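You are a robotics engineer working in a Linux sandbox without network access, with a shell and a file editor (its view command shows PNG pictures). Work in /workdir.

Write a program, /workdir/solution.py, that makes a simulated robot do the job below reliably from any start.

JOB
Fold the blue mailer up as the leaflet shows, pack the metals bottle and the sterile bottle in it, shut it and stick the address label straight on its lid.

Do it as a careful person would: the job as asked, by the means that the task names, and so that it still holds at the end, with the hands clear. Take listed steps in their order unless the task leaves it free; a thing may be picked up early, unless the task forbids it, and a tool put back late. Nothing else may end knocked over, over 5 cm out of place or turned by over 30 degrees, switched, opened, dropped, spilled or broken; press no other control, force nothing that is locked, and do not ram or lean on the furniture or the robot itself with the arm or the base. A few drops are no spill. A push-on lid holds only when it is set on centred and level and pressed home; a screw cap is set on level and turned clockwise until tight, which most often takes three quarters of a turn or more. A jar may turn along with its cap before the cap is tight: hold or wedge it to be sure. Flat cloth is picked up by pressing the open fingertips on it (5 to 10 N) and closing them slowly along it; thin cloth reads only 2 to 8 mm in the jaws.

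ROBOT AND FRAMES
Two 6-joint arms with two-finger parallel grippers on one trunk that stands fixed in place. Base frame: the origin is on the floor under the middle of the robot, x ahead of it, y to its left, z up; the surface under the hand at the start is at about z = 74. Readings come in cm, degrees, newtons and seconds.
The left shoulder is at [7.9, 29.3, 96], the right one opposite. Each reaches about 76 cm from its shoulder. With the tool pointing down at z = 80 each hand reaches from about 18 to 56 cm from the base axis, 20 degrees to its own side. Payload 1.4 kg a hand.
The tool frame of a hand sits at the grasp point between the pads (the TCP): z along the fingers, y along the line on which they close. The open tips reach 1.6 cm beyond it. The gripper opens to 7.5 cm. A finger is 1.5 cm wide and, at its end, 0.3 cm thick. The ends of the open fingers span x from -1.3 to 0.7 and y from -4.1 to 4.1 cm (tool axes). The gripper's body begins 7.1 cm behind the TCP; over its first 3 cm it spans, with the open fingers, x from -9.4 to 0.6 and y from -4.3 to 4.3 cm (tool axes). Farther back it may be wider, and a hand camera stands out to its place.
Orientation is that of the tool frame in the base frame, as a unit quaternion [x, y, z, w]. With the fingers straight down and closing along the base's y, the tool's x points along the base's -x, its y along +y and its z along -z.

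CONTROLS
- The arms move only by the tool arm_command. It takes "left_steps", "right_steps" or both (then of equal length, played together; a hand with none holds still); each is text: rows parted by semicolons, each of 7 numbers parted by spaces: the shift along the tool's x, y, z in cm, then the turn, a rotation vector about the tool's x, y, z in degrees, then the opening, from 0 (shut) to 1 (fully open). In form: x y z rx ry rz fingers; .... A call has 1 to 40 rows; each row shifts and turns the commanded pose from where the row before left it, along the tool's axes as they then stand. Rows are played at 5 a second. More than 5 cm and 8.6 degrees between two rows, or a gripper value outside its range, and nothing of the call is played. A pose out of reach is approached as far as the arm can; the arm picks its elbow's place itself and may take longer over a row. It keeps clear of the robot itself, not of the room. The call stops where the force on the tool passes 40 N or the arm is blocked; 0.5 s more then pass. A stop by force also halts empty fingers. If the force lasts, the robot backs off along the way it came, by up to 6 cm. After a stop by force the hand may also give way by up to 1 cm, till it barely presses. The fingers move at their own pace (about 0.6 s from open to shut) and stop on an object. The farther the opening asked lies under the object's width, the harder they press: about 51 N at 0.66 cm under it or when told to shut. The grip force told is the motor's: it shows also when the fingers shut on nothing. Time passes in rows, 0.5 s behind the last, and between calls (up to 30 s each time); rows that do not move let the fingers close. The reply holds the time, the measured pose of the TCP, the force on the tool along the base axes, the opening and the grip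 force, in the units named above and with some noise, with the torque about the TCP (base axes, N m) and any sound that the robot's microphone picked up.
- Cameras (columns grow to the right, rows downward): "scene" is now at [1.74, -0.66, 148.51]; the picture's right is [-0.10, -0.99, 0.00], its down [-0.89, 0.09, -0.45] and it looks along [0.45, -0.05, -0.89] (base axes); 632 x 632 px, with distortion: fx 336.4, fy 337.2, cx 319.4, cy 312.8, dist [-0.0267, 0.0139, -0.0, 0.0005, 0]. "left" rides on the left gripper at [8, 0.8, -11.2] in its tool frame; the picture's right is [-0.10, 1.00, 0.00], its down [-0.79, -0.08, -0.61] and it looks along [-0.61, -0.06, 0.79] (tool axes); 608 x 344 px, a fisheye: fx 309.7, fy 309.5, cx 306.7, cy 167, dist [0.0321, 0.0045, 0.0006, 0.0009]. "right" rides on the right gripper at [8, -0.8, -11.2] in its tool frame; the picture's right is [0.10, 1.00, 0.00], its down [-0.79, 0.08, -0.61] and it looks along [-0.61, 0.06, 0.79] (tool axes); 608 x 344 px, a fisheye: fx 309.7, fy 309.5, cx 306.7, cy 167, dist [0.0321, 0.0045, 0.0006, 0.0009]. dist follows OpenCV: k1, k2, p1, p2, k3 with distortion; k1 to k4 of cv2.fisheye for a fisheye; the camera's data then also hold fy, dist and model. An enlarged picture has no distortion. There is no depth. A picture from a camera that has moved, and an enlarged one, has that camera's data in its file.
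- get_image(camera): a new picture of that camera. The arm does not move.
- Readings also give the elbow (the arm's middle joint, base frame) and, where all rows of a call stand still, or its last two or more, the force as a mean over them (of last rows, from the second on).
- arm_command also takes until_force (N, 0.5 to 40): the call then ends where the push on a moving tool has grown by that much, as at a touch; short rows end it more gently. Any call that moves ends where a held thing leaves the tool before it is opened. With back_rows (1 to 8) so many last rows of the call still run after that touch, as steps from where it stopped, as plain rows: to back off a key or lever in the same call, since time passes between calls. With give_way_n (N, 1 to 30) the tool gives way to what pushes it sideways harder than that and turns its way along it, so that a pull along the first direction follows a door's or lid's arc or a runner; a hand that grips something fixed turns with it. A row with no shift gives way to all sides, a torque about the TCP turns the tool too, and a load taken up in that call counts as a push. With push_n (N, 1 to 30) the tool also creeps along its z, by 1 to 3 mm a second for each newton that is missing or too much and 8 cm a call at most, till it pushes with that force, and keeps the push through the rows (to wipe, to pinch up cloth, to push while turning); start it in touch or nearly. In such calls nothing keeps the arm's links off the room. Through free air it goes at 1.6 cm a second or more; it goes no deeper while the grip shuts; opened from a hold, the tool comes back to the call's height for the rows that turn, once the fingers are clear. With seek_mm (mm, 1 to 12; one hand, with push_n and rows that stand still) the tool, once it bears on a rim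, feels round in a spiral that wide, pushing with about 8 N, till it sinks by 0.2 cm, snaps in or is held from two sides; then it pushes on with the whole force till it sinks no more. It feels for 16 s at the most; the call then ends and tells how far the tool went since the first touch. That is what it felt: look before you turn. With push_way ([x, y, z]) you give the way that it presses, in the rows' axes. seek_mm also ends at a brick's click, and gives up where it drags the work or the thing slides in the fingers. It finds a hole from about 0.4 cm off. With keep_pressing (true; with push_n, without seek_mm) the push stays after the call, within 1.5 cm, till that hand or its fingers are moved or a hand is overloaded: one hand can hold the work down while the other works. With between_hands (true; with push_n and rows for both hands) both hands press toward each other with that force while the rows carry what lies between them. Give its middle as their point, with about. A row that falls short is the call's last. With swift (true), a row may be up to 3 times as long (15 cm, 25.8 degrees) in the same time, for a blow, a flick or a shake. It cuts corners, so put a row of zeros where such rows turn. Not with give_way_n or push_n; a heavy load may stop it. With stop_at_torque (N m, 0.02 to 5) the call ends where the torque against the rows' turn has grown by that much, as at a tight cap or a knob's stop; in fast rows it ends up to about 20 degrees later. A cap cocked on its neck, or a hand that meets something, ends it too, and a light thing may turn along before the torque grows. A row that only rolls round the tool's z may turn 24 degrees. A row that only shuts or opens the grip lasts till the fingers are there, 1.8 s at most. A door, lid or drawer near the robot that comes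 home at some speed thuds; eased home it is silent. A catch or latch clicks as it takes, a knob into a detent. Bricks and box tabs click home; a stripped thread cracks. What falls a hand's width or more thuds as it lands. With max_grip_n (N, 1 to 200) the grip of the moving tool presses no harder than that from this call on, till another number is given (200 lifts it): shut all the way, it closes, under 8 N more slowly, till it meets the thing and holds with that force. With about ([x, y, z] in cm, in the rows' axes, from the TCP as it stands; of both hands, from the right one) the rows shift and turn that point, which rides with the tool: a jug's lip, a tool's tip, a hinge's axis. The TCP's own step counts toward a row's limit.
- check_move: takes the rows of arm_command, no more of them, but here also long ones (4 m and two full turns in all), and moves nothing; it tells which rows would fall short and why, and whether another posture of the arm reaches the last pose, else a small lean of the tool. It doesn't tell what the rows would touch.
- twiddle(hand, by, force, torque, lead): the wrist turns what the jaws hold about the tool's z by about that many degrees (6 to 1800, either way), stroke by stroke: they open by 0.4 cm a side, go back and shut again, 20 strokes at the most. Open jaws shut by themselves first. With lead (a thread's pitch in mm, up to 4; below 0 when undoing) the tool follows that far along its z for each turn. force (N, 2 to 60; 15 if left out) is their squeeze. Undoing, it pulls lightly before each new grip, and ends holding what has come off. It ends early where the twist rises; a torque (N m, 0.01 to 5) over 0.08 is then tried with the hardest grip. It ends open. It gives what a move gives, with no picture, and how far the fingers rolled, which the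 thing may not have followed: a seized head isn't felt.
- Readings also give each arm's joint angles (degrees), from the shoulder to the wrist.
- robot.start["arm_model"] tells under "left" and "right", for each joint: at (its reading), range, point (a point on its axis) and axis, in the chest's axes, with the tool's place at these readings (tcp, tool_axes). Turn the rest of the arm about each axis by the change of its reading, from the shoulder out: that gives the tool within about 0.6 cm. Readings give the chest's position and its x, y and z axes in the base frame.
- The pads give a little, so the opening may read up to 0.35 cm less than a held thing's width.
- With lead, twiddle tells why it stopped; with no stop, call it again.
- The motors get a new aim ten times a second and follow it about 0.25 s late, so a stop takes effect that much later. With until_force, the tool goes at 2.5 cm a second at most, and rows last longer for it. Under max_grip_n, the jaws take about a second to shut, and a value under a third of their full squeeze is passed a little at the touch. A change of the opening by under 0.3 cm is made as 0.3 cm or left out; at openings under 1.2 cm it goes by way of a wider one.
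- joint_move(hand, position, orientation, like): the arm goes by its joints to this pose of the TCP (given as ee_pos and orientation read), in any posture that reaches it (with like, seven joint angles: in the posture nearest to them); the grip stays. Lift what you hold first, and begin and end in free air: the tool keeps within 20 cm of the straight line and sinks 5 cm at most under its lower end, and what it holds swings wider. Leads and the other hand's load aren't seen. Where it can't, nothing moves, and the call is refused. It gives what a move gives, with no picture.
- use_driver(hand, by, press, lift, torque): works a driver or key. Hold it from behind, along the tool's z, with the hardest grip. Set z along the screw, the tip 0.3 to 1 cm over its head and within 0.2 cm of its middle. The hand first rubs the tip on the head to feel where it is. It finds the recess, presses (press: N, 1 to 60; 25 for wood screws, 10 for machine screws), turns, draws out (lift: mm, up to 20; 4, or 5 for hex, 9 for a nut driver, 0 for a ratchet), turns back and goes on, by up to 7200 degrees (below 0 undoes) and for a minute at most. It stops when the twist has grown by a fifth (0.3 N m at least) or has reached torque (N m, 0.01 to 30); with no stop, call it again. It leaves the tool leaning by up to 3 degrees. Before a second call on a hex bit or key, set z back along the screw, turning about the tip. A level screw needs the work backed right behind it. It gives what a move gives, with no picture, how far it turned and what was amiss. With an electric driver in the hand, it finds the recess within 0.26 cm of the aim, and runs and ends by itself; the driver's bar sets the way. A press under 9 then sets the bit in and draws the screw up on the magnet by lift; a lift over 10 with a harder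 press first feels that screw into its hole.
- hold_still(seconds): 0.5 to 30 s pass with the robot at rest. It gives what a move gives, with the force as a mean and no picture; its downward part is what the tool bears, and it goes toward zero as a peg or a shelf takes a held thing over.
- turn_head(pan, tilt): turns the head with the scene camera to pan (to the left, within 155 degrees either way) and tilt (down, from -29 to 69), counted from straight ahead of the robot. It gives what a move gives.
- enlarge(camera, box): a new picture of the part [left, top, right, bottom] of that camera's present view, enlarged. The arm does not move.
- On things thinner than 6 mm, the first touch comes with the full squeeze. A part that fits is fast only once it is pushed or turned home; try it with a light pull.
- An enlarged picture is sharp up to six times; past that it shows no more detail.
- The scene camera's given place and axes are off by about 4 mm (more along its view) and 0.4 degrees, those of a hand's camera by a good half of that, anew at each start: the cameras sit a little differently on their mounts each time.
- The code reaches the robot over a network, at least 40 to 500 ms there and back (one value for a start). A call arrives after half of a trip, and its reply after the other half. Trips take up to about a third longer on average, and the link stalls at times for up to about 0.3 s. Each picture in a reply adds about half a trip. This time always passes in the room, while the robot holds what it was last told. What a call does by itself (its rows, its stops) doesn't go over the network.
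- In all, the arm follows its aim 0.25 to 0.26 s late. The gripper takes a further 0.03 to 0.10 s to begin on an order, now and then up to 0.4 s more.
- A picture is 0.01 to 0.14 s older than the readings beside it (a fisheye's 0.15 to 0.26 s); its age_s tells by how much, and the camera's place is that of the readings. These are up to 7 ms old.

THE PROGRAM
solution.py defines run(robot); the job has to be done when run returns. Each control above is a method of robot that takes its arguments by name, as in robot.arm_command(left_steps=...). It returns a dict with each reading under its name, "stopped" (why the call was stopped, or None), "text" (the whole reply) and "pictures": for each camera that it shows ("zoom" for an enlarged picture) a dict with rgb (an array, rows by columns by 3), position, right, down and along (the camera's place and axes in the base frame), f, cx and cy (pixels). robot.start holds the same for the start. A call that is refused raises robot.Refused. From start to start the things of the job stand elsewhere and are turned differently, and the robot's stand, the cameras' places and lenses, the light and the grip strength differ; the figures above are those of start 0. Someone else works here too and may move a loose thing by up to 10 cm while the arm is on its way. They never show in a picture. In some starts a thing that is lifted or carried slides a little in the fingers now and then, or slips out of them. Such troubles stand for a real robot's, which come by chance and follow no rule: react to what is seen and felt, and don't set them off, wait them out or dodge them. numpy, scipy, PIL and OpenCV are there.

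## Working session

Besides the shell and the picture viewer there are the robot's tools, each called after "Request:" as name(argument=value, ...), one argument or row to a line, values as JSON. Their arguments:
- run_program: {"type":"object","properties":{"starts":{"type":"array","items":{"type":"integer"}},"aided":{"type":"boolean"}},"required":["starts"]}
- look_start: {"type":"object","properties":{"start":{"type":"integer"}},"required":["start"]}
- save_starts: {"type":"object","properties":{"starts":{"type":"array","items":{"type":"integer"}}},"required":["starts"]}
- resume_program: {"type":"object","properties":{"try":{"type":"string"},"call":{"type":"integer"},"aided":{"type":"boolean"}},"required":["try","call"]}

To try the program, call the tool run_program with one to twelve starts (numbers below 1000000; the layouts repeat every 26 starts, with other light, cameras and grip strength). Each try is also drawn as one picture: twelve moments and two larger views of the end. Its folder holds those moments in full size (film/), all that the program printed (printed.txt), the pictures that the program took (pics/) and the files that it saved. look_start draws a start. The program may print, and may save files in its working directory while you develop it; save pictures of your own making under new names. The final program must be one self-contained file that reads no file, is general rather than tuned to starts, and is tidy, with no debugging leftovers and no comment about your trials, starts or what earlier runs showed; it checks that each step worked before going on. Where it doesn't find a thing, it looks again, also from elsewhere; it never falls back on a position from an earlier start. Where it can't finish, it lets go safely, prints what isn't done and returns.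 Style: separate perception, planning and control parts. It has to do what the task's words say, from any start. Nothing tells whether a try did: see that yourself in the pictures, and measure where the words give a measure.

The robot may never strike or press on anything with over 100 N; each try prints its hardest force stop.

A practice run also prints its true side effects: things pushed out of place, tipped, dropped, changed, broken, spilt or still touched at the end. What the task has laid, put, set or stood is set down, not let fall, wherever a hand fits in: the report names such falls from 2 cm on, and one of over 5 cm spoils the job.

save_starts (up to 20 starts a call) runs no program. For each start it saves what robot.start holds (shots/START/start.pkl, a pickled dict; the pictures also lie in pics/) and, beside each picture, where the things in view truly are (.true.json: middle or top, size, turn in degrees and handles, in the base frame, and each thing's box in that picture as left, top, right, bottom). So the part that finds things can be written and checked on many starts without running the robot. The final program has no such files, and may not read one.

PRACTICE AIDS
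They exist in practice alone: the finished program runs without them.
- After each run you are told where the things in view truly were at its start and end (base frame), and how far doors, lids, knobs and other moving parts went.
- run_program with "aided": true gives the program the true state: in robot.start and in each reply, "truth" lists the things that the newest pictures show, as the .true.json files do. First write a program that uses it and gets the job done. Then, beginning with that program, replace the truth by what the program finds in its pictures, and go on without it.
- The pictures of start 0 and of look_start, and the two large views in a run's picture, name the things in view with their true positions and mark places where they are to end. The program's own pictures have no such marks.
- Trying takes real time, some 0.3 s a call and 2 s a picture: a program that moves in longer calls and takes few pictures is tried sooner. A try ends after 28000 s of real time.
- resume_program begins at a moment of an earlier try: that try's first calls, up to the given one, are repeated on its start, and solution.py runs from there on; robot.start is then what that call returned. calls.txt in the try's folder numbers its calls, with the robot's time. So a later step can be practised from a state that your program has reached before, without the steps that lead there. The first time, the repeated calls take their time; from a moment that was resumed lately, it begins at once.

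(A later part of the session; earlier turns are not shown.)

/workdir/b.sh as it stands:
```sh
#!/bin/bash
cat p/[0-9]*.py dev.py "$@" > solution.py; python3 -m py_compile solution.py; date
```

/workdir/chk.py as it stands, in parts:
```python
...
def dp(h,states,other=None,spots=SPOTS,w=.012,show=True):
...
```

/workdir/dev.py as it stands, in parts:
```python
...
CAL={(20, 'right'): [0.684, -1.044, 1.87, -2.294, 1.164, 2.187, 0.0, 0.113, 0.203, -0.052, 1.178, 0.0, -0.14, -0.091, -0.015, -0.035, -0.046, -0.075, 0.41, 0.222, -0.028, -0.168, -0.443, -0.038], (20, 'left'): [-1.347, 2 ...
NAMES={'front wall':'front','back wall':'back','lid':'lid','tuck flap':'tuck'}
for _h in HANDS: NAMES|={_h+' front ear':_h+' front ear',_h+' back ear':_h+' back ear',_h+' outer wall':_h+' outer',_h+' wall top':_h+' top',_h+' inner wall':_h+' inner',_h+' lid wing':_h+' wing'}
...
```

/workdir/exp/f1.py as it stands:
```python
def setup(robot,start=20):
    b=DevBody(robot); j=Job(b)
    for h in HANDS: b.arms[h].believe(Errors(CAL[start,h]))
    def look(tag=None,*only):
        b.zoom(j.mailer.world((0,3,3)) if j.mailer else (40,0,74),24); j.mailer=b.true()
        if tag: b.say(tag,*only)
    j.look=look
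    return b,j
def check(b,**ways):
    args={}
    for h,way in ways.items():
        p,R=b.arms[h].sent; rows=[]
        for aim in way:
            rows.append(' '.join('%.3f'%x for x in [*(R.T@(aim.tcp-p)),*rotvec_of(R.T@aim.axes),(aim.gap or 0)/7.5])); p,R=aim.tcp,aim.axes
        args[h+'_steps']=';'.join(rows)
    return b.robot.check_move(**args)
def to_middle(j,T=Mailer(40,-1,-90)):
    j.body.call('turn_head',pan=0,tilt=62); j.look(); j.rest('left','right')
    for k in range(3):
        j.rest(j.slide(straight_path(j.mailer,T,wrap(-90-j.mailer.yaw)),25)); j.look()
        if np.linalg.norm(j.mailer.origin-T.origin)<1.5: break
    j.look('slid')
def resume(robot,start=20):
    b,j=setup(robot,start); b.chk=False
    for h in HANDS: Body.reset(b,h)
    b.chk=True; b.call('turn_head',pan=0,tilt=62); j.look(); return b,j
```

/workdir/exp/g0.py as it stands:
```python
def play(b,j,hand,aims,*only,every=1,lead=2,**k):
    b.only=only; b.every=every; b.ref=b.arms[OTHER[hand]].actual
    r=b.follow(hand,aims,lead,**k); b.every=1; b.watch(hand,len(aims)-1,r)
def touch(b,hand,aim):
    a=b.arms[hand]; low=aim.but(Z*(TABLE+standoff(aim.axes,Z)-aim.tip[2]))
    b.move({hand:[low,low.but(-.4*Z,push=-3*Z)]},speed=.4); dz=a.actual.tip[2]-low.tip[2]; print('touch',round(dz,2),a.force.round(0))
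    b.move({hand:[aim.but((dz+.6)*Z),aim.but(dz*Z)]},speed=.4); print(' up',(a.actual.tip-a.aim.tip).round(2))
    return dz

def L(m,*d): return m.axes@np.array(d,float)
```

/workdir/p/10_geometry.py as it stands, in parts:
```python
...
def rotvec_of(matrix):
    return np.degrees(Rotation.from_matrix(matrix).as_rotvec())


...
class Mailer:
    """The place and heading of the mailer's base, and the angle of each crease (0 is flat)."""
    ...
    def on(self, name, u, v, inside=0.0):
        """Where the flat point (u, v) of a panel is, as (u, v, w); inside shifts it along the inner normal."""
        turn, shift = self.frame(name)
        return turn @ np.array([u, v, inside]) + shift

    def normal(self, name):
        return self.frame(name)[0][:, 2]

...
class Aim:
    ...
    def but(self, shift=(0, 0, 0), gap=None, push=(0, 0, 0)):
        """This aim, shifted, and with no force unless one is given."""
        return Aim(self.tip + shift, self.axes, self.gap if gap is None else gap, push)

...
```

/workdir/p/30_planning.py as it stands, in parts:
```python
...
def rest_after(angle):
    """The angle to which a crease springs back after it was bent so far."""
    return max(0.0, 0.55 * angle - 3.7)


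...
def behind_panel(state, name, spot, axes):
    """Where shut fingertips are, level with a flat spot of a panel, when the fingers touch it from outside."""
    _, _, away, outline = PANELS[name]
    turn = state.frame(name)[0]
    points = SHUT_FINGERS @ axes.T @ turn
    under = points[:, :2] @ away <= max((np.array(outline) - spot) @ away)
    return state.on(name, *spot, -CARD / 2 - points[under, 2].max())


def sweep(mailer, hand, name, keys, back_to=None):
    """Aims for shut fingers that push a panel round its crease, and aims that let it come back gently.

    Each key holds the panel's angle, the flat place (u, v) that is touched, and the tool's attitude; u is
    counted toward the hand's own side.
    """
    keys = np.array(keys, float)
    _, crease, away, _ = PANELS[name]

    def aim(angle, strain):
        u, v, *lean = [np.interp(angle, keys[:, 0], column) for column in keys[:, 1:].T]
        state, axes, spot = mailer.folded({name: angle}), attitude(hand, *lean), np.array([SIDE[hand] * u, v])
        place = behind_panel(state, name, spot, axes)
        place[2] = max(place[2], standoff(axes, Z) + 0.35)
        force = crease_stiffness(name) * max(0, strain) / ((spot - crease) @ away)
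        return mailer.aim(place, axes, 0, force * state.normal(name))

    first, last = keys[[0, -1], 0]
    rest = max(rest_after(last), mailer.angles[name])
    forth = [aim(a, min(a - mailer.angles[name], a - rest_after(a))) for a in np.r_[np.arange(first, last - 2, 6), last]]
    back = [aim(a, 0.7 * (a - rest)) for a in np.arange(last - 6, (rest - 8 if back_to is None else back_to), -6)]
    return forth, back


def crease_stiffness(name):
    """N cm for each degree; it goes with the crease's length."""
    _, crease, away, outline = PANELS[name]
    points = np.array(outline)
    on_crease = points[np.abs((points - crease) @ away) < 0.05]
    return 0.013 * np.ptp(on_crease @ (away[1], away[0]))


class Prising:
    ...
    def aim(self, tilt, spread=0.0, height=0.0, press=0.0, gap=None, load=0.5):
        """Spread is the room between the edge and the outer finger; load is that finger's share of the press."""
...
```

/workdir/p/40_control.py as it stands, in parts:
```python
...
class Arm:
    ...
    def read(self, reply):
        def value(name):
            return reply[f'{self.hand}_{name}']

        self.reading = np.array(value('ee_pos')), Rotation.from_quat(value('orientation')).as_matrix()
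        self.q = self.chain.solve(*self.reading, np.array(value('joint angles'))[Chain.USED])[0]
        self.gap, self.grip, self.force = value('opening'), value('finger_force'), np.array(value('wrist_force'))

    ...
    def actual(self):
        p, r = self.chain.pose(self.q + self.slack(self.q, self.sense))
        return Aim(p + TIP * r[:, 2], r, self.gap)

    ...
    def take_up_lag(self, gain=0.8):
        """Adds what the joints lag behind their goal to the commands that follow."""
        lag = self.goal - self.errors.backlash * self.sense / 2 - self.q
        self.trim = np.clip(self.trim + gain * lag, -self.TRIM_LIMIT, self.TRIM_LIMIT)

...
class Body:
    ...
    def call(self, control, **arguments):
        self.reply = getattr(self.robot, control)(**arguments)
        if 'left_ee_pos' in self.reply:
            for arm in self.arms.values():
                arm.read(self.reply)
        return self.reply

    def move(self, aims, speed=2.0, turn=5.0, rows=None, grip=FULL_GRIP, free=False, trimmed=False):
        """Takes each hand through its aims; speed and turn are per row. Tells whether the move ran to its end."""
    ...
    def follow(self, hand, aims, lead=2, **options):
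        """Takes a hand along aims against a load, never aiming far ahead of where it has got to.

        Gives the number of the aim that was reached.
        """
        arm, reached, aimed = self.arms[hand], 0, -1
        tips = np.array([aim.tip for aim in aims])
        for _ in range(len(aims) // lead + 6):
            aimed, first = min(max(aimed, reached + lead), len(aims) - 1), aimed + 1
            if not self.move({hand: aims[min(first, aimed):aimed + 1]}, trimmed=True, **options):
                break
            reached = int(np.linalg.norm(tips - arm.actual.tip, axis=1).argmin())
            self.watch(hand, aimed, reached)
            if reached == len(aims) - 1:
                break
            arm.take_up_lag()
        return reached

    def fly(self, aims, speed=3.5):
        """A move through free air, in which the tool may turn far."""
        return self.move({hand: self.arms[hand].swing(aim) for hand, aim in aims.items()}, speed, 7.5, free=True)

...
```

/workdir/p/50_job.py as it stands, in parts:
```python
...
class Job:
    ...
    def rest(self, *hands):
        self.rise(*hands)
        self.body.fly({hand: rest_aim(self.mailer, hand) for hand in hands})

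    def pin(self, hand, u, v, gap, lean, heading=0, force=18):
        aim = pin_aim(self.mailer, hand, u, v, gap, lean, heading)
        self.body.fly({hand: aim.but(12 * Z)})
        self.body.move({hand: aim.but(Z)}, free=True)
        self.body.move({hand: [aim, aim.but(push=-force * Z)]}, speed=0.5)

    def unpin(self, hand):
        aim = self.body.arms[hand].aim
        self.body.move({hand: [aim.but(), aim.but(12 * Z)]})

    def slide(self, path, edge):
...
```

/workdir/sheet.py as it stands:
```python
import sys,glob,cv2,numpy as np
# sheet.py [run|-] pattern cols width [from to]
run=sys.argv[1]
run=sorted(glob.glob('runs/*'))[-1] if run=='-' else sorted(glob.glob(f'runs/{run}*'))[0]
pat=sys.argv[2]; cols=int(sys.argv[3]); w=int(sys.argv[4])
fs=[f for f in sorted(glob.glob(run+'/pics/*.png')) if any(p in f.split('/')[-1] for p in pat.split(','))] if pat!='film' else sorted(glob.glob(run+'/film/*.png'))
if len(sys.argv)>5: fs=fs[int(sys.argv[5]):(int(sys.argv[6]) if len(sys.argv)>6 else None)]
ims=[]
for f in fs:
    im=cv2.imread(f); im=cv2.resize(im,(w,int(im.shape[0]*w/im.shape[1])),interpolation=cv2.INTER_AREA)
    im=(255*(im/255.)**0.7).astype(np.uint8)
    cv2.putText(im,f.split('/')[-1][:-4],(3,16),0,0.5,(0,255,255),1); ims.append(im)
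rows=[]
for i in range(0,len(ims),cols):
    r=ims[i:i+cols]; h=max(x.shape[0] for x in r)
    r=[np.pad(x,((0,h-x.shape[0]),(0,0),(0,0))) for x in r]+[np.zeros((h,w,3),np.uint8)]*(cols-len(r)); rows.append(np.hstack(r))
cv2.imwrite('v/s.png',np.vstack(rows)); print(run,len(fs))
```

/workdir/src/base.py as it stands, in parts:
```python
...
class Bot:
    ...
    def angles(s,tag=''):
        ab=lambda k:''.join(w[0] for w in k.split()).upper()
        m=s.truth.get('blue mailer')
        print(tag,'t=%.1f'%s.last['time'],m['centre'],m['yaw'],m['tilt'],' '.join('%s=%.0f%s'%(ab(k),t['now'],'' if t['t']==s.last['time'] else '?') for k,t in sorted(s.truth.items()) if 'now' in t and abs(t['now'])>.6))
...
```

Request:
resume_program(
  try="044_start20",
  call=120,
  aided=true,
)

```text
start 20: the program ran to its end; ended at 326 s after 43 calls; force stops 0; side effects: none; picture: runs/045_start20/film.png
truly, at the start (base frame, cm): blue mailer middle [37.1, 5.7, 74.1], turned -92.0 degrees; metals bottle middle [34.9, 36.2, 75.7], turned 122.0 degrees; blue mailer inside top [37.5, 5.6, 74.2], turned -92.0 degrees; sterile bottle middle [55.1, 32.0, 75.7], turned -4.0 degrees; address label middle [40.3, -43.4, 81.5], turned -75.0 degrees; blue mailer left inner wall middle [37.8, 23.2, 74.1], turned to 0.0 degrees (shut 90.0, open 0.0); blue mailer left wall top middle [37.7, 20.5, 74.1], turned to 0.0 degrees (shut 90.0, open 0.0); blue mailer right front ear middle [29.1, -5.7, 74.1], turned to -0.0 degrees (shut 90.0, open 0.0); blue mailer left front ear middle [29.9, 17.6, 74.1], turned to -0.0 degrees (shut 90.0, open 0.0); blue mailer left outer wall middle [37.6, 17.8, 74.1], turned to 0.0 degrees (shut 90.0, open 0.0); blue mailer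 right outer wall middle [36.7, -6.4, 74.1], turned to 0.0 degrees (shut 90.0, open 0.0); blue mailer right wall top middle [36.6, -9.2, 74.1], turned to 0.0 degrees (shut 90.0, open 0.0); blue mailer right inner wall middle [36.5, -11.8, 74.1], turned to 0.0 degrees (shut 90.0, open 0.0); blue mailer left back ear middle [45.2, 17.0, 74.1], turned to 0.0 degrees (shut 90.0, open 0.0); blue mailer front wall middle [29.4, 5.9, 74.1], turned to 0.0 degrees (shut 90.0, open 0.0); blue mailer right back ear middle [44.3, -6.2, 74.1], turned to 0.0 degrees (shut 90.0, open 0.0)
truly, at the end (base frame, cm): blue mailer middle [40.6, 1.9, 74.1], turned -95.0 degrees; metals bottle middle [34.9, 36.2, 75.7], turned 122.0 degrees; blue mailer inside top [41.0, 1.8, 74.2], turned -95.0 degrees; sterile bottle middle [55.1, 32.0, 75.7], turned -4.0 degrees; address label middle [40.3, -43.4, 81.5], turned -75.0 degrees; blue mailer left inner wall middle [42.0, 19.3, 74.1], turned to -0.0 degrees (shut 90.0, open 0.0); blue mailer left front ear middle [35.1, 13.6, 76.5], turned to -35.1 degrees (shut 90.0, open 0.0); blue mailer right inner wall middle [39.2, -15.5, 74.8], turned to 15.4 degrees (shut 90.0, open 0.0); blue mailer right front ear middle [33.2, -8.8, 76.5], turned to -35.1 degrees (shut 90.0, open 0.0); blue mailer left wall top middle [41.8, 16.6, 74.1], turned to -0.0 degrees (shut 90.0, open 0.0); blue mailer right wall top middle [39.4, -12.9, 74.1], turned to 0.4 degrees (shut 90.0, open 0.0); blue mailer left outer wall middle [41.6, 13.9, 74.1], turned to 0.0 degrees (shut 90.0, open 0.0); blue mailer right outer wall middle [39.6, -10.2, 74.1], turned to 0.0 degrees (shut 90.0, open 0.0); blue mailer left back ear middle [48.5, 12.9, 75.8], turned to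 0.2 degrees (shut 90.0, open 0.0); blue mailer right back ear middle [46.2, -10.2, 76.2], turned to 15.9 degrees (shut 90.0, open 0.0); blue mailer left lid wing middle [54.1, 11.4, 81.4], turned to 0.5 degrees (shut 90.0, open 0.0)
truly, parts that move: blue mailer left inner wall turns from 90 (shut) to 0 (open) degrees: 0 at the start, 0 to 0 on the way, -0 at the end; blue mailer left wall top turns from 90 (shut) to 0 (open) degrees: 0 at the start, 0 to 0 on the way, -0 at the end; blue mailer right front ear turns from 90 (shut) to 0 (open) degrees: -0 at the start, -71.4 to 1.3 on the way, -35.1 at the end; blue mailer left front ear turns from 90 (shut) to 0 (open) degrees: -0 at the start, -71.4 to 0.1 on the way, -35.1 at the end; blue mailer left outer wall turns from 90 (shut) to 0 (open) degrees: 0 at the start, 0 to 0.1 on the way, 0 at the end; blue mailer right outer wall turns from 90 (shut) to 0 (open) degrees: 0 at the start, -0.1 to 0 on the way, 0 at the end; blue mailer right wall top turns from 90 (shut) to 0 (open) degrees: 0 at the start, 0 to 0.5 on the way, 0.4 at the end; blue mailer right inner wall turns from 90 (shut) to 0 (open) degrees: 0 at the start, 0 to 15.4 on the way, 15.4 at the end
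back 1 #10 [40.4, 1.8, 74.1] -96.0 0 back=46 front=16 RBE=16 RW=20?
touch 0.39 [-5. -1. 16.]
 up [-0.04 -0.03 -0.02]
2/2 e[-0.  -0.1  0.1] F[ 1.  3. -2.] pin[ 0. -0.]0 #15 [40.3, 1.8, 74.1] -96.0 0 front=16
4/4 e[-0.1 -0.2 -0.1] F[-1.  2. -2.] pin[ 0. -0.]0 #16 [40.3, 1.8, 74.1] -96.0 0 front=24
5/6 e[-0.1 -0.4 -0.2] F[-3.  2. -1.] pin[0. 0.]-0 #17 [40.3, 1.8, 74.1] -96.0 0 front=34
7/7 e[-0.1 -0.3  0. ] F[-2.  3. -2.] pin[0. 0.]-0 #18 [40.4, 1.8, 74.1] -96.0 0 front=43
10/9 e[-0.   0.4  0.4] F[-3.  2.  1.] pin[0.2 0.1]0 #19 [40.5, 1.8, 74.1] -95.0 0 front=63
15/12 e[-0.   1.   0.3] F[-6. -2.  2.] pin[0.2 0.1]0 #20 [40.5, 1.8, 74.1] -95.0 0 front=90
18/17 e[-0.   0.5  0.2] F[-6. -1.  1.] pin[0.2 0.1]0 #21 [40.5, 1.8, 74.1] -95.0 0 front=110
21/20 e[-0.1  0.5  0.1] F[-5. -2.  4.] pin[0.2 0.1]0 #22 [40.5, 1.8, 74.1] -95.0 0 front=127
22/23 e[ 0.6 -1.2 -0.7] F[-6. -1.  4.] pin[0.2 0.1]0 #23 [40.5, 1.9, 74.1] -95.0 0 front=133
22/24 e[ 0.6 -1.2 -0.4] F[-6. -1.  4.] pin[0.2 0.1]0 #24 [40.5, 1.9, 74.1] -95.0 0 front=137
23/24 e[ 0.6 -1.1 -0.5] F[-8. -3.  6.] pin[0.2 0.1]0 #25 [40.5, 1.9, 74.1] -95.0 0 front=138 LFE=-2 RFE=-2
23/25 e[ 0.5 -1.2 -0.2] F[-8. -3.  7.] pin[0.2 0.1]0 #26 [40.5, 1.9, 74.1] -95.0 0 front=141 LFE=-7 RFE=-7
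24/25 e[ 0.3 -1.1 -0.3] F[-9. -3.  7.] pin[0.2 0.1]0 #27 [40.5, 1.9, 74.1] -95.0 0 front=143 LFE=-10 RFE=-10
24/26 e[ 0.3 -1.2  0. ] F[-10.  -3.  11.] pin[0.2 0.1]0 #28 [40.5, 1.9, 74.1] -95.0 0 front=146 LFE=-16 RFE=-16
24/26 e[ 0.3 -1.1 -0. ] F[-12.  -3.  10.] pin[0.2 0.1]0 #29 [40.5, 1.9, 74.1] -95.0 0 front=147 LFE=-20 RFE=-20
25/26 e[ 0.3 -1.1 -0.1] F[-12.  -3.  12.] pin[0.2 0.1]0 #30 [40.5, 1.9, 74.1] -95.0 0 front=149 LFE=-25 RFE=-25
25/27 e[ 0.3 -1.1  0.1] F[-12.  -3.  13.] pin[0.2 0.1]0 #31 [40.5, 1.9, 74.1] -95.0 0 front=151 LFE=-29 RFE=-29
25/27 e[ 0.3 -1.   0. ] F[-12.  -2.  14.] pin[0.2 0.1]0 #32 [40.5, 1.9, 74.1] -95.0 0 front=153 LFE=-36 RFE=-36
26/27 e[ 0.3 -1.  -0.1] F[-10.  -1.  12.] pin[0.2 0.1]0 #33 [40.5, 1.9, 74.1] -95.0 0 front=156 LFE=-51 RFE=-51
26/27 e[ 0.3 -0.9 -0.2] F[-7. -0. 10.] pin[0.2 0.1]0 #34 [40.5, 1.9, 74.1] -95.0 0 front=161 LFE=-70 RFE=-70
26/27 e[ 0.3 -0.9 -0.2] F[-7. -0. 10.] pin[0.2 0.1]0 #34 [40.5, 1.9, 74.1] -95.0 0 front=161 LFE=-70 RFE=-70
front done #43 [40.6, 1.9, 74.1] -95.0 0 back=45? front=93? LFE=-35 RBE=16 RFE=-35 RI=15 RW=20?
```

```bash
cd /workdir && python3 - <<'E'
s=open('p/30_planning.py').read()
s=s.replace('''        force = crease_stiffness(name) * max(0, strain) / ((spot - crease) @ away)
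''','''        torque = crease_stiffness(name) * max(0, strain) + binding * (name in ('front', 'back'))
        force = torque / ((spot - crease) @ away)
''').replace("def aim(angle, strain):","def aim(angle, strain, binding=0.0):")
s=s.replace('''    forth = [aim(a, min(a - mailer.angles[name], a - rest_after(a))) for a in np.r_[np.arange(first, last - 2, 6), last]]
''','''    forth = [aim(a, min(a - mailer.angles[name], a - rest_after(a)), np.interp(a, (126, 148), (0, 18)))
             for a in np.r_[np.arange(first, last - 2, 6), last]]
''')
open('p/30_planning.py','w').write(s)
s=open('p/40_control.py').read()
s=s.replace('''                break
            arm.take_up_lag()
''','''                break
            if reached > aimed:
                arm.trim /= 2
            else:
                arm.take_up_lag()
''')
open('p/40_control.py','w').write(s)
E
cat > exp/g2.py <<'E'
def run(robot):
    b,j=resume(robot); b.chk=False; b.call('get_image',camera='right'); j.look('start'); m=j.mailer
    j.pin('left',16.5,0,7,38,0,24); j.look('side %s'%b.arms['left'].force); m=j.mailer
    keys=[(44,7.5,14.5,55,0,0),(80,6.5,13,58,-10,0),(110,6.5,11.5,55,-10,0),(134,6.5,9.6,50,-10,0),(154,6.5,9.2,45,-10,0)]
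    W,B=sweep(m,'right','back',keys); out=W[0].but(L(m,8,0,0))
    b.fly({'right':out.but(8*Z)}); b.move({'right':out},free=True)
    play(b,j,'right',W,'back','wing','lid',speed=1); j.look()
    b.move({'right':B},speed=1.5)
    b.move({'right':[B[-1].but(L(m,2,1,0)),B[-1].but(L(m,11,1,3))]}); j.unpin('left'); j.rest('left','right'); b.call('get_image',camera='right'); j.look('out')
E
./b.sh exp/f1.py exp/g0.py exp/g2.py; tail -1 runs/045_start20/calls.txt
```

```text
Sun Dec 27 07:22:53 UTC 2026
163 325.9 s enlarge
```

Request:
resume_program(
  try="045_start20",
  call=163,
  aided=true,
)

```text
start 20: the program crashed; ended at 341 s after 11 calls; force stops 0; side effects: kit mailer left inner is still touched; picture: runs/046_start20/film.png
truly, at the start (base frame, cm): blue mailer middle [37.1, 5.7, 74.1], turned -92.0 degrees; metals bottle middle [34.9, 36.2, 75.7], turned 122.0 degrees; blue mailer inside top [37.5, 5.6, 74.2], turned -92.0 degrees; sterile bottle middle [55.1, 32.0, 75.7], turned -4.0 degrees; address label middle [40.3, -43.4, 81.5], turned -75.0 degrees; blue mailer left inner wall middle [37.8, 23.2, 74.1], turned to 0.0 degrees (shut 90.0, open 0.0); blue mailer left wall top middle [37.7, 20.5, 74.1], turned to 0.0 degrees (shut 90.0, open 0.0); blue mailer right front ear middle [29.1, -5.7, 74.1], turned to -0.0 degrees (shut 90.0, open 0.0); blue mailer left front ear middle [29.9, 17.6, 74.1], turned to -0.0 degrees (shut 90.0, open 0.0); blue mailer left outer wall middle [37.6, 17.8, 74.1], turned to 0.0 degrees (shut 90.0, open 0.0); blue mailer right outer wall middle [36.7, -6.4, 74.1], turned to 0.0 degrees (shut 90.0, open 0.0); blue mailer right wall top middle [36.6, -9.2, 74.1], turned to 0.0 degrees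 (shut 90.0, open 0.0); blue mailer right inner wall middle [36.5, -11.8, 74.1], turned to 0.0 degrees (shut 90.0, open 0.0); blue mailer left back ear middle [45.2, 17.0, 74.1], turned to 0.0 degrees (shut 90.0, open 0.0); blue mailer front wall middle [29.4, 5.9, 74.1], turned to 0.0 degrees (shut 90.0, open 0.0); blue mailer right back ear middle [44.3, -6.2, 74.1], turned to 0.0 degrees (shut 90.0, open 0.0)
truly, at the end (base frame, cm): blue mailer middle [40.6, 1.9, 74.1], turned -95.0 degrees; metals bottle middle [34.9, 36.2, 75.7], turned 122.0 degrees; blue mailer inside top [41.0, 1.8, 74.2], turned -95.0 degrees; sterile bottle middle [55.1, 32.0, 75.7], turned -4.0 degrees; address label middle [40.3, -43.4, 81.5], turned -75.0 degrees; blue mailer left inner wall middle [42.0, 19.3, 74.1], turned to 0.4 degrees (shut 90.0, open 0.0); blue mailer left wall top middle [41.8, 16.6, 74.1], turned to -0.3 degrees (shut 90.0, open 0.0); blue mailer left outer wall middle [41.6, 13.9, 74.1], turned to -0.1 degrees (shut 90.0, open 0.0); blue mailer left front ear middle [35.1, 13.6, 76.5], turned to -35.1 degrees (shut 90.0, open 0.0); blue mailer left back ear middle [48.5, 12.9, 75.7], turned to 0.2 degrees (shut 90.0, open 0.0); blue mailer left lid wing middle [54.1, 11.4, 81.4], turned to 0.5 degrees (shut 90.0, open 0.0); blue mailer front wall middle [35.5, 2.3, 76.6], turned to 93.4 degrees (shut 90.0, open 0.0); blue mailer back wall middle [47.7, 1.3, 75.9], turned to 44.7 degrees (shut 90.0, open 0.0); blue mailer right inner wall middle [39.2, -15.5, 74.8], turned to 15.4 degrees (shut 90.0, open 0.0); blue mailer right front ear middle [33.2, -8.8, 76.5], turned to -35.1 degrees (shut 90.0, open 0.0); blue mailer lid middle [53.1, 0.8, 81.3], turned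 to 0.4 degrees (shut 90.0, open 0.0)
truly, parts that move: blue mailer left inner wall turns from 90 (shut) to 0 (open) degrees: 0 at the start, 0 to 0.4 on the way, 0.4 at the end; blue mailer left wall top turns from 90 (shut) to 0 (open) degrees: 0 at the start, -0.3 to 0 on the way, -0.3 at the end; blue mailer right front ear turns from 90 (shut) to 0 (open) degrees: -0 at the start, -71.4 to 1.2 on the way, -35.1 at the end; blue mailer left front ear turns from 90 (shut) to 0 (open) degrees: -0 at the start, -71.4 to -0 on the way, -35.1 at the end; blue mailer left outer wall turns from 90 (shut) to 0 (open) degrees: 0 at the start, -0.1 to 0.1 on the way, -0.1 at the end; blue mailer right outer wall turns from 90 (shut) to 0 (open) degrees: 0 at the start, 0 to 0 on the way, 0 at the end; blue mailer right wall top turns from 90 (shut) to 0 (open) degrees: 0 at the start, 0 to 0.5 on the way, 0.4 at the end; blue mailer right inner wall turns from 90 (shut) to 0 (open) degrees: 0 at the start, 0 to 15.4 on the way, 15.4 at the end
start #7 [40.6, 1.9, 74.1] -95.0 0 LFE=-35 RBE=16 RFE=-35 RI=15
side [ 2.4  0.3 16.3] #11 [40.6, 1.9, 74.1] -95.0 0 back=45 front=93 LFE=-35 RBE=16? RFE=-35 RI=15
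Traceback (most recent call last):
  File "solution.py", line 788, in run
    W,B=sweep(m,'right','back',keys); out=W[0].but(L(m,8,0,0))
        ~~~~~^^^^^^^^^^^^^^^^^^^^^^^
  File "solution.py", line 354, in sweep
    forth = [aim(a, min(a - mailer.angles[name], a - rest_after(a)), np.interp(a, (126, 148), (0, 18)))
             ~~~^^^^^^^^^^^^^^^^^^^^^^^^^^^^^^^^^^^^^^^^^^^^^^^^^^^^^^^^^^^^^^^^^^^^^^^^^^^^^^^^^^^^^^^
  File "solution.py", line 346, in aim
    place = behind_panel(state, name, spot, axes)
  File "solution.py", line 331, in behind_panel
    return state.on(name, *spot, -CARD / 2 - points[under, 2].max())
                                             ~~~~~~~~~~~~~~~~~~~~^^
ValueError: zero-size array to reduction operation maximum which has no identity
```

```bash
cd /workdir && sed -i 's/under = points\[:, :2\] @ away <= max((np.array(outline) - spot) @ away)/under = points[:, :2] @ away <= max(0.1, *(np.array(outline) - spot) @ away)/' p/30_planning.py && ./b.sh exp/f1.py exp/g0.py exp/g2.py
```

```text
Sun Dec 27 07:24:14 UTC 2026
```

Request:
resume_program(
  try="045_start20",
  call=163,
  aided=true,
)

```text
start 20: the program ran to its end; ended at 378 s after 28 calls; force stops 0; side effects: none; picture: runs/047_start20/film.png
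truly, at the start (base frame, cm): blue mailer middle [37.1, 5.7, 74.1], turned -92.0 degrees; metals bottle middle [34.9, 36.2, 75.7], turned 122.0 degrees; blue mailer inside top [37.5, 5.6, 74.2], turned -92.0 degrees; sterile bottle middle [55.1, 32.0, 75.7], turned -4.0 degrees; address label middle [40.3, -43.4, 81.5], turned -75.0 degrees; blue mailer left inner wall middle [37.8, 23.2, 74.1], turned to 0.0 degrees (shut 90.0, open 0.0); blue mailer left wall top middle [37.7, 20.5, 74.1], turned to 0.0 degrees (shut 90.0, open 0.0); blue mailer right front ear middle [29.1, -5.7, 74.1], turned to -0.0 degrees (shut 90.0, open 0.0); blue mailer left front ear middle [29.9, 17.6, 74.1], turned to -0.0 degrees (shut 90.0, open 0.0); blue mailer left outer wall middle [37.6, 17.8, 74.1], turned to 0.0 degrees (shut 90.0, open 0.0); blue mailer right outer wall middle [36.7, -6.4, 74.1], turned to 0.0 degrees (shut 90.0, open 0.0); blue mailer right wall top middle [36.6, -9.2, 74.1], turned to 0.0 degrees (shut 90.0, open 0.0); blue mailer right inner wall middle [36.5, -11.8, 74.1], turned to 0.0 degrees (shut 90.0, open 0.0); blue mailer left back ear middle [45.2, 17.0, 74.1], turned to 0.0 degrees (shut 90.0, open 0.0); blue mailer front wall middle [29.4, 5.9, 74.1], turned to 0.0 degrees (shut 90.0, open 0.0); blue mailer right back ear middle [44.3, -6.2, 74.1], turned to 0.0 degrees (shut 90.0, open 0.0)
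truly, at the end (base frame, cm): blue mailer middle [36.4, 3.9, 74.1], turned -110.0 degrees; metals bottle middle [34.9, 36.2, 75.7], turned 122.0 degrees; blue mailer inside top [36.8, 3.7, 74.2], turned -110.0 degrees; sterile bottle middle [55.1, 32.0, 75.7], turned -4.0 degrees; address label middle [40.3, -43.4, 81.5], turned -75.0 degrees; blue mailer left inner wall middle [42.5, 20.3, 74.1], turned to 0.8 degrees (shut 90.0, open 0.0); blue mailer left front ear middle [34.2, 16.7, 76.5], turned to -35.0 degrees (shut 90.0, open 0.0); blue mailer right inner wall middle [30.3, -12.4, 74.8], turned to 15.4 degrees (shut 90.0, open 0.0); blue mailer right front ear middle [26.4, -4.4, 76.5], turned to -35.0 degrees (shut 90.0, open 0.0); blue mailer left wall top middle [41.6, 17.8, 74.1], turned to -0.9 degrees (shut 90.0, open 0.0); blue mailer right wall top middle [31.2, -10.0, 74.1], turned to 0.4 degrees (shut 90.0, open 0.0); blue mailer left outer wall middle [40.6, 15.2, 74.1], turned to 0.1 degrees (shut 90.0, open 0.0); blue mailer right outer wall middle [32.2, -7.5, 74.1], turned to -0.0 degrees (shut 90.0, open 0.0); blue mailer left back ear middle [47.0, 12.4, 75.7], turned to -1.5 degrees (shut 90.0, open 0.0); blue mailer right back ear middle [38.4, -9.2, 76.2], turned to 15.9 degrees (shut 90.0, open 0.0); blue mailer left lid wing middle [51.8, 9.4, 81.6], turned to -1.4 degrees (shut 90.0, open 0.0)
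truly, parts that move: blue mailer left inner wall turns from 90 (shut) to 0 (open) degrees: 0 at the start, 0 to 1.3 on the way, 0.8 at the end; blue mailer left wall top turns from 90 (shut) to 0 (open) degrees: 0 at the start, -1 to 0.1 on the way, -0.9 at the end; blue mailer right front ear turns from 90 (shut) to 0 (open) degrees: -0 at the start, -35.1 to -0 on the way, -35 at the end; blue mailer left front ear turns from 90 (shut) to 0 (open) degrees: -0 at the start, -35.1 to -0 on the way, -35 at the end; blue mailer left outer wall turns from 90 (shut) to 0 (open) degrees: 0 at the start, -0.1 to 3.7 on the way, 0.1 at the end; blue mailer right outer wall turns from 90 (shut) to 0 (open) degrees: 0 at the start, 0 to 0 on the way, -0 at the end; blue mailer right wall top turns from 90 (shut) to 0 (open) degrees: 0 at the start, 0 to 0.4 on the way, 0.4 at the end; blue mailer right inner wall turns from 90 (shut) to 0 (open) degrees: 0 at the start, 0 to 15.4 on the way, 15.4 at the end
start #7 [40.6, 1.9, 74.1] -95.0 0 LFE=-35 RBE=16 RFE=-35 RI=15
side [ 2.3  1.  15.6] #11 [40.6, 1.9, 74.1] -95.0 0 back=45 front=93 LFE=-35 RBE=16? RFE=-35 RI=15
2/2 e[0.3 0.3 0.1] F[ 7. -2. -2.] pin[0. 0.]-0 #14 [40.6, 1.9, 75.0] -95.0 5 back=53 RBE=16 RW=28
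4/4 e[ 0.1 -0.1  0. ] F[ 6. -2. -2.] pin[0. 0.]-0 #15 [40.6, 1.9, 74.9] -95.0 4 back=69 RBE=16 RW=20
6/6 e[-0.2 -0.2 -0. ] F[ 7. -1. -1.] pin[0. 0.]-0 #16 [40.6, 1.9, 74.6] -95.0 3 back=82 RBE=16 RW=20
8/8 e[ 0.  -0.  -0.2] F[ 6. -0. -1.] pin[0. 0.]-0 #17 [39.9, 2.1, 74.3] -97.0 1 back=85 RBE=16 RW=20
10/10 e[ 0.1 -0.3 -0.3] F[ 6. -1. -3.] pin[-0.  0.]-0 #18 [38.8, 2.5, 74.1] -101.0 0 back=85 RBE=16 RW=20
13/12 e[ 0.2 -0.4 -0.3] F[ 1. -1.  2.] pin[0.  0.1]-0 #19 [37.6, 3.1, 74.1] -105.0 0 back=88 RBE=16 RW=20
18/15 e[ 1.1 -1.8 -1.6] F[-3. -0.  2.] pin[0.  0.1]-0 #20 [36.4, 3.9, 74.1] -110.0 0 back=66 RBE=16 RW=20
18/18 e[ 1.1 -1.8 -1.6] F[-3. -0.  2.] pin[0.  0.1]-0 #20 [36.4, 3.9, 74.1] -110.0 0 back=66 RBE=16 RW=20
out #28 [36.4, 3.9, 74.1] -110.0 0 back=46? front=93? LFE=-35 RBE=16 RFE=-35 RI=15 RW=20?
```

```bash
cd /workdir && python3 sheet.py - zoom 3 520 -3
```

```text
runs/047_start20 3
```

View /workdir/v/s.png

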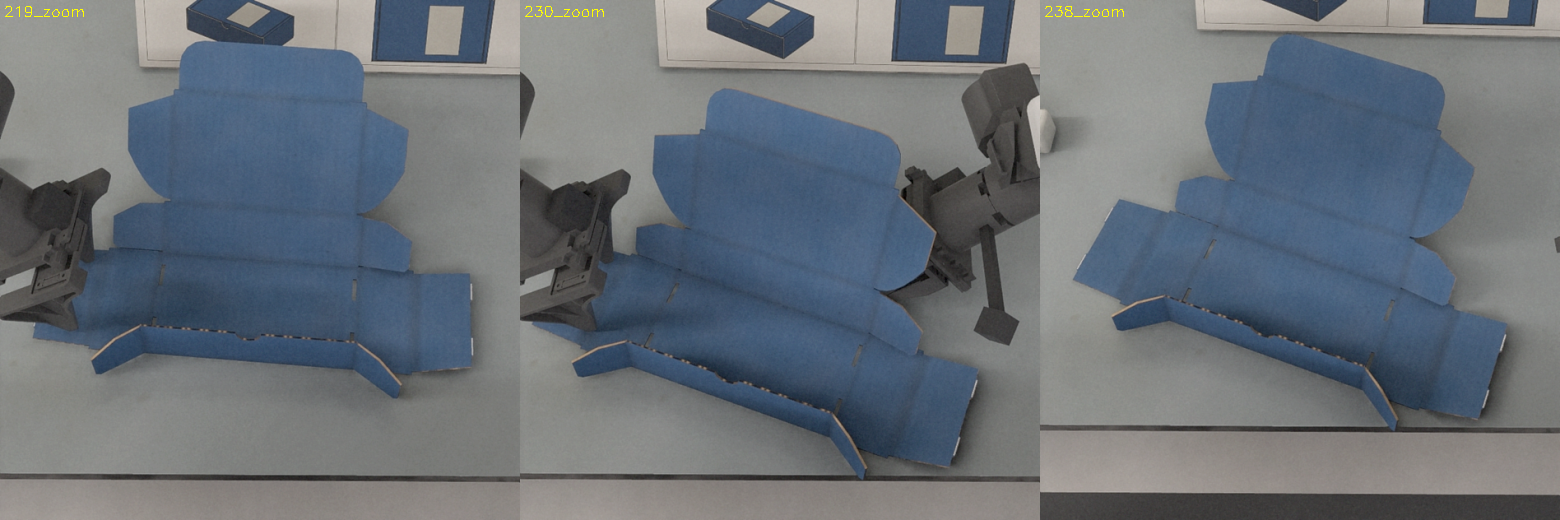

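```bash
cd /workdir && python3 - <<'E'
s=open('p/50_job.py').read()
s=s.replace('''        self.body.move({hand: [aim, aim.but(push=-force * Z)]}, speed=0.5)
''','''        self.body.move({hand: [aim, aim.but(push=-force * Z)]}, speed=0.5)
        for _ in range(2):
            arm = self.body.arms[hand]
            print('  pin', arm.force, (arm.actual.tip - aim.tip).round(2), rotvec_of(arm.actual.axes @ aim.axes.T).round(1), self.body.reply[hand + '_wrist_torque'])
            self.body.move({hand: arm.actual.but(gap=gap, push=-force * Z)}, rows=2)
''')
open('p/50_job.py','w').write(s)
E
sed -i "s/j.pin('left',16.5,0,7,38,0,24)/j.pin('left',16.2,0,7.5,38,0,30)/; s/b.call('get_image',camera='right'); j.look('start'); //" exp/g2.py; ./b.sh exp/f1.py exp/g0.py exp/g2.py
```

```text
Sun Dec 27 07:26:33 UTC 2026
```

Request:
resume_program(
  try="045_start20",
  call=163,
  aided=true,
)

```text
start 20: the program ran to its end; ended at 387 s after 33 calls; force stops 0; side effects: none; picture: runs/048_start20/film.png
truly, at the start (base frame, cm): blue mailer middle [37.1, 5.7, 74.1], turned -92.0 degrees; metals bottle middle [34.9, 36.2, 75.7], turned 122.0 degrees; blue mailer inside top [37.5, 5.6, 74.2], turned -92.0 degrees; sterile bottle middle [55.1, 32.0, 75.7], turned -4.0 degrees; address label middle [40.3, -43.4, 81.5], turned -75.0 degrees; blue mailer left inner wall middle [37.8, 23.2, 74.1], turned to 0.0 degrees (shut 90.0, open 0.0); blue mailer left wall top middle [37.7, 20.5, 74.1], turned to 0.0 degrees (shut 90.0, open 0.0); blue mailer right front ear middle [29.1, -5.7, 74.1], turned to -0.0 degrees (shut 90.0, open 0.0); blue mailer left front ear middle [29.9, 17.6, 74.1], turned to -0.0 degrees (shut 90.0, open 0.0); blue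 mailer left outer wall middle [37.6, 17.8, 74.1], turned to 0.0 degrees (shut 90.0, open 0.0); blue mailer right outer wall middle [36.7, -6.4, 74.1], turned to 0.0 degrees (shut 90.0, open 0.0); blue mailer right wall top middle [36.6, -9.2, 74.1], turned to 0.0 degrees (shut 90.0, open 0.0); blue mailer right inner wall middle [36.5, -11.8, 74.1], turned to 0.0 degrees (shut 90.0, open 0.0); blue mailer left back ear middle [45.2, 17.0, 74.1], turned to 0.0 degrees (shut 90.0, open 0.0); blue mailer front wall middle [29.4, 5.9, 74.1], turned to 0.0 degrees (shut 90.0, open 0.0); blue mailer right back ear middle [44.3, -6.2, 74.1], turned to 0.0 degrees (shut 90.0, open 0.0)
truly, at the end (base frame, cm): blue mailer middle [40.3, 1.9, 74.1], turned -95.0 degrees; metals bottle middle [34.9, 36.2, 75.7], turned 122.0 degrees; blue mailer inside top [40.7, 1.9, 74.2], turned -95.0 degrees; sterile bottle middle [55.1, 32.0, 75.7], turned -4.0 degrees; address label middle [40.3, -43.4, 81.5], turned -75.0 degrees; blue mailer left lid wing middle [46.2, 12.0, 84.5], turned to -9.4 degrees (shut 90.0, open 0.0); blue mailer right lid wing middle [43.8, -8.9, 84.5], turned to 14.5 degrees (shut 90.0, open 0.0); blue mailer left inner wall middle [41.7, 19.4, 74.1], turned to 1.2 degrees (shut 90.0, open 0.0); blue mailer left front ear middle [34.6, 13.6, 76.5], turned to -35.0 degrees (shut 90.0, open 0.0); blue mailer right inner wall middle [38.9, -15.4, 74.8], turned to 15.4 degrees (shut 90.0, open 0.0); blue mailer left wall top middle [41.5, 16.7, 74.1], turned to -1.2 degrees (shut 90.0, open 0.0); blue mailer right front ear middle [32.8, -8.7, 76.5], turned to -35.0 degrees (shut 90.0, open 0.0); blue mailer left outer wall middle [41.2, 14.0, 74.1], turned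 to 0.1 degrees (shut 90.0, open 0.0); blue mailer right wall top middle [39.1, -12.9, 74.1], turned to 1.0 degrees (shut 90.0, open 0.0); blue mailer left back ear middle [47.2, 12.9, 76.5], turned to -21.4 degrees (shut 90.0, open 0.0); blue mailer right outer wall middle [39.3, -10.1, 74.1], turned to 0.1 degrees (shut 90.0, open 0.0)
truly, parts that move: blue mailer left inner wall turns from 90 (shut) to 0 (open) degrees: 0 at the start, 0 to 1.6 on the way, 1.2 at the end; blue mailer left wall top turns from 90 (shut) to 0 (open) degrees: 0 at the start, -1.4 to 0 on the way, -1.2 at the end; blue mailer right front ear turns from 90 (shut) to 0 (open) degrees: -0 at the start, -35.1 to -0 on the way, -35 at the end; blue mailer left front ear turns from 90 (shut) to 0 (open) degrees: -0 at the start, -35.1 to -0 on the way, -35 at the end; blue mailer left outer wall turns from 90 (shut) to 0 (open) degrees: 0 at the start, -0.1 to 3.7 on the way, 0.1 at the end; blue mailer right outer wall turns from 90 (shut) to 0 (open) degrees: 0 at the start, -4.2 to 0.1 on the way, 0.1 at the end; blue mailer right wall top turns from 90 (shut) to 0 (open) degrees: 0 at the start, 0 to 1.1 on the way, 1 at the end; blue mailer right inner wall turns from 90 (shut) to 0 (open) degrees: 0 at the start, 0 to 15.4 on the way, 15.4 at the end
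  pin [ 2.7  1.4 20.2] [-0.73  0.69 -1.44] [ 2.8  1.  -0.5] [-0.23, -0.61, 0.07]
  pin [ 1.7 -0.5 28.6] [-1.01  0.85 -1.86] [ 3.   1.  -1.2] [-0.34, -0.37, 0.28]
side [-0.5 -1.8 29.4] #11 [40.6, 1.9, 74.1] -95.0 0 back=45 front=93 LFE=-35 RBE=16? RFE=-35 RI=15
2/2 e[0.2 0.4 0.1] F[ 6. -3. -1.] pin[-0.  0.]-0 #14 [40.6, 1.9, 75.0] -95.0 5 back=51 RBE=16 RW=32
4/4 e[-0.  0. -0.] F[ 6. -2. -2.] pin[-0.  0.]0 #15 [40.6, 1.9, 74.9] -95.0 4 back=68 RBE=16 RW=20
6/6 e[ 0.  -0.3 -0.1] F[ 7. -1. -2.] pin[-0.  0.]0 #16 [40.6, 1.9, 74.6] -95.0 2 back=83 RBE=16 RW=20
8/8 e[0.1 0.4 0.1] F[ 7. -2. -1.] pin[-0.  0.]-0 #17 [40.5, 1.9, 74.4] -95.0 2 back=90 RBE=16 RW=20
9/10 e[0.2 0.5 0.2] F[ 8. -3. -1.] pin[-0.  0.]-1 #18 [40.4, 1.9, 74.1] -95.0 0 back=99 lid=-2 RBE=16 RW=20
12/11 e[-0.3 -1.2 -0.2] F[ 4. -1. -1.] pin[-0.  0.]-1 #19 [40.4, 1.9, 74.3] -95.0 1 back=130 LW=-11 lid=3 RBE=7 RW=20
14/14 e[-0.3 -1.5  0.4] F[-3. -1.  4.] pin[-0.  0.]-1 #20 [40.4, 1.9, 74.1] -95.0 0 back=130? LBE=-4 LW=-11 lid=3? RBE=-4 RW=20
14/16 e[-0.3 -1.1  0.2] F[-1. -0.  8.] pin[-0.  0.]-1 #21 [40.4, 1.9, 74.1] -95.0 0 back=148 LBE=-13 LW=-11 lid=3? RBE=-13 RW=20
17/16 e[-0.2 -1.   0. ] F[-2.  1.  8.] pin[-0.  0.]-1 #22 [40.4, 1.9, 74.1] -95.0 0 back=150 LBE=-19 LW=-11 lid=3? RBE=-20 RW=19
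17/18 e[-0.3 -0.5  0.8] F[ 0. -2. 12.] pin[-0.  0.]-0 #23 [40.4, 1.9, 74.1] -95.0 0 back=154 LBE=-28 LW=-11 lid=3? RBE=-28 RW=16
17/18 e[-0.3 -0.4  0.6] F[-2. -1. 13.] pin[-0.  0.]-0 #24 [40.4, 1.9, 74.1] -95.0 0 back=155 LBE=-33 LW=-11 lid=3? RBE=-34 RW=16
18/18 e[-0.3 -0.4  0.5] F[-0. -0. 14.] pin[-0.  0.]-0 #25 [40.4, 1.9, 74.1] -95.0 0 back=157 LBE=-40 LW=-11 lid=3? RBE=-40 RW=16
18/18 e[-0.3 -0.4  0.5] F[-0. -0. 14.] pin[-0.  0.]-0 #25 [40.4, 1.9, 74.1] -95.0 0 back=157 LBE=-40 LW=-11 lid=3? RBE=-40 RW=16
out #33 [40.3, 1.9, 74.1] -95.0 0 back=102? front=93? LBE=-21 LFE=-35 LW=-9 RBE=-21? RFE=-35 RI=15 RW=14
```

```bash
cd /workdir && python3 sheet.py - zoom 3 520 -3; tail -1 runs/048_start20/calls.txt
```

```text
runs/048_start20 3
196 386.7 s enlarge
```

View /workdir/v/s.png

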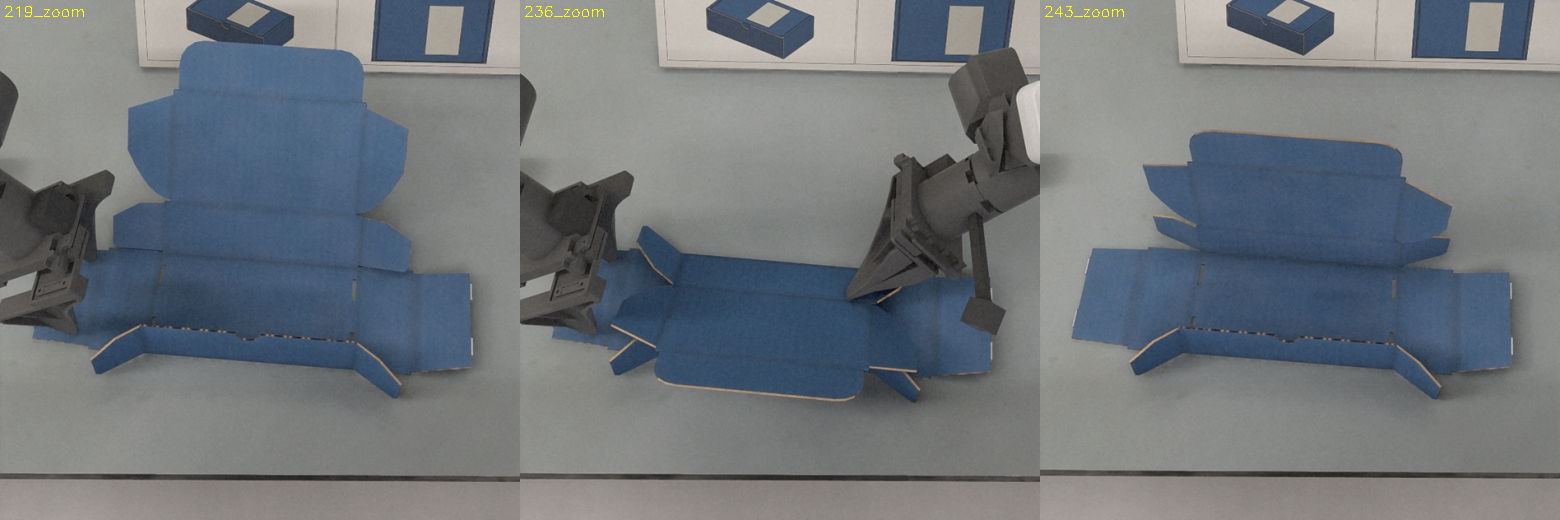

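```bash
cd /workdir && cat > t11.py <<'E'
exec(open('chk.py').read())
base={'front':92,'back':88,'lid':-3,'left front ear':-30,'right front ear':-30,'left back ear':-25,'right back ear':-25,'right wing':14,'left wing':-9}
h='right'
for name,v,done in (('right back ear',7.2,{}),('right front ear',-7.2,{'right back ear':78})):
    st=[]
    A=(-35,0,35,70,105,140)
    for a in A:
        m=Mailer(40,0,-90,base|done|{name:a}); st.append((m.on(name,13,v),m.normal(name),m))
    print(name)
    for a,l in zip(A,dp(h,st)): print(a,l)
E
time python3 t11.py
```

```text
right back ear
-35 (50, 0, 0) -0.6 finger/right back ear j29 p18
0 (50, -10, 0) 1.1 finger/right back ear j18 p18
35 (50, 0, -15) 1.9 table j38 p14
70 (50, 20, -30) 2.2 body/right wing j39 p10
105 (50, 40, -45) 1.5 body/right inner j32 p8
140 (40, 50, -60) 1.4 body/right wing j20 p8
right front ear
-35 (10, 30, 60) 1.3 finger/right front ear j22 p2
0 (20, 40, 45) 1.1 finger/right front ear j11 p2
35 (30, 40, 45) 1.0 finger/right front ear j12 p4
70 (40, 30, 30) 1.1 finger/right front ear j25 p7
105 (40, 30, 30) 1.0 finger/right front ear j27 p8
140 (50, 10, 60) 0.9 finger/right front ear j38 p12
real	0m38.544s
user	0m38.488s
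sys	0m0.278s
```

```bash
cd /workdir && python3 - <<'E'
s=open('p/50_job.py').read()
import re
s=re.sub(r"            print\('  pin'.*\n","",s)
open('p/50_job.py','w').write(s)
s=open('dev.py').read()
s=s.replace("NAMES={'front wall'","for _k in CAL: CAL[_k][6:12]=[0,.11,.18,.5,.8,0] if _k==(20,'left') else CAL[_k][6:12]\nNAMES={'front wall'")
open('dev.py','w').write(s)
E
cat calres.pkl >/dev/null; cat cal.txt | head -30; sed -n 1,60p t5.py
```

```text
{(20, 'right'): [0.684, -1.044, 1.87, -2.294, 1.164, 2.187, 0.0, 0.113, 0.203, -0.052, 1.178, 0.0, -0.14, -0.091, -0.015, -0.035, -0.046, -0.075, 0.41, 0.222, -0.028, -0.168, -0.443, -0.038], (20, 'left'): [-1.347, 2.25, -3.169, 5.103, 0.668, 0.339, 0.0, -0.113, 0.13, 0.786, -0.522, 0.0, -0.295, -0.111, 0.028, -0.115, -0.048, -0.213, -0.129, 0.091, 0.028, 0.034, 0.096, -0.035], (13, 'right'): [-0.743, -1.089, 3.473, -3.486, -2.152, 3.605, -0.0, 0.204, 0.337, 0.169, 1.775, 0.0, -0.09, -0.064, -0.041, -0.047, 0.091, -0.113, 0.152, -0.017, -0.424, -0.098, 0.079, 0.023], (13, 'left'): [-0.316, 0.544, 0.2, -0.013, 1.227, 2.325, -0.0, 0.099, 0.213, 0.677, 0.327, 0.0, -0.163, -0.102, -0.017, -0.045, 0.003, -0.081, -0.127, -0.007, 0.167, -0.045, -0.494, -0.018]}
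exec(open('t3.py').read().split("if __name__")[0])
res=pickle.load(open('calres.pkl','rb')); CAL={}
for s in (20,13):
  st=pickle.load(open(f'shots/{s}/start.pkl','rb')); c,M=mtrue(s); P0,N0=samples(OUTLINE); P=P0@M.T+c; N=N0@M.T; acc=[]
  for hand in('right','left'):
    k=Kin(st,hand); V=[]
    for (h,pic,r,sg),d in zip([a for a in pickle.load(open(f'runs/014_start{s}/cal.pkl','rb')) if a[0]==hand],res[s,hand]):
        cam=Cam(pic); tcp=np.array(r[h+'_ee_pos']); Rt=Rot.from_quat(r[h+'_orientation']).as_matrix(); q=k.ik(tcp,Rt,joints(r,h))[0]; x=d[1]
        Q=Rot.from_rotvec(np.radians(x[3:])).as_matrix()
        V.append(dict(cam=cam,q=q,g=gravity(k,q),sg=sg,mount=(Rt.T@(cam.p-tcp),Rt.T@cam.R),img=blueness(cam.rgb),lum=cam.rgb.astype('f').mean(2),pose=(tcp+x[:3]+Q@(cam.p-tcp),Q@cam.R)))
    y=PRIOR.copy()
    for it in range(3):
        for v in V: v['e']=edge_hits(v['cam'],v['img'],v['lum'],P,N,v['pose'],4)
        def f(y):
            out=[]
            for v in V:
                hit,m,ok=v['e']; v['pose']=cam_pose(k,y,v['q'],v['g'],v['sg'],v['mount']); out.append(((v['cam'].project(P[ok],v['pose'])-hit[ok])*m[ok]).sum(1)/3)
            return np.r_[np.concatenate(out),(y-PRIOR)/SIGMA]
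        t=time.time(); o=least_squares(f,y,loss='soft_l1',f_scale=1,x_scale=SIGMA); y=o.x; f(y)
    print(s,hand,'px %.2f'%(3*np.sqrt(np.mean(o.fun[:-24]**2))),'%.1fs'%(time.time()-t),y[:6],y[6:12],y[12:18],y[18:]); CAL[s,hand]=y
    print('   ',np.sqrt(np.mean([(k.fk(true_q(y,v['q'],v['g'],v['sg']))[0]-k.fk(v['q'])[0]-d[1][:3])**2 for v,d in zip(V,res[s,hand])],0)))
print({k:v.round(3).tolist() for k,v in CAL.items()},file=open('cal.txt','w'))
```

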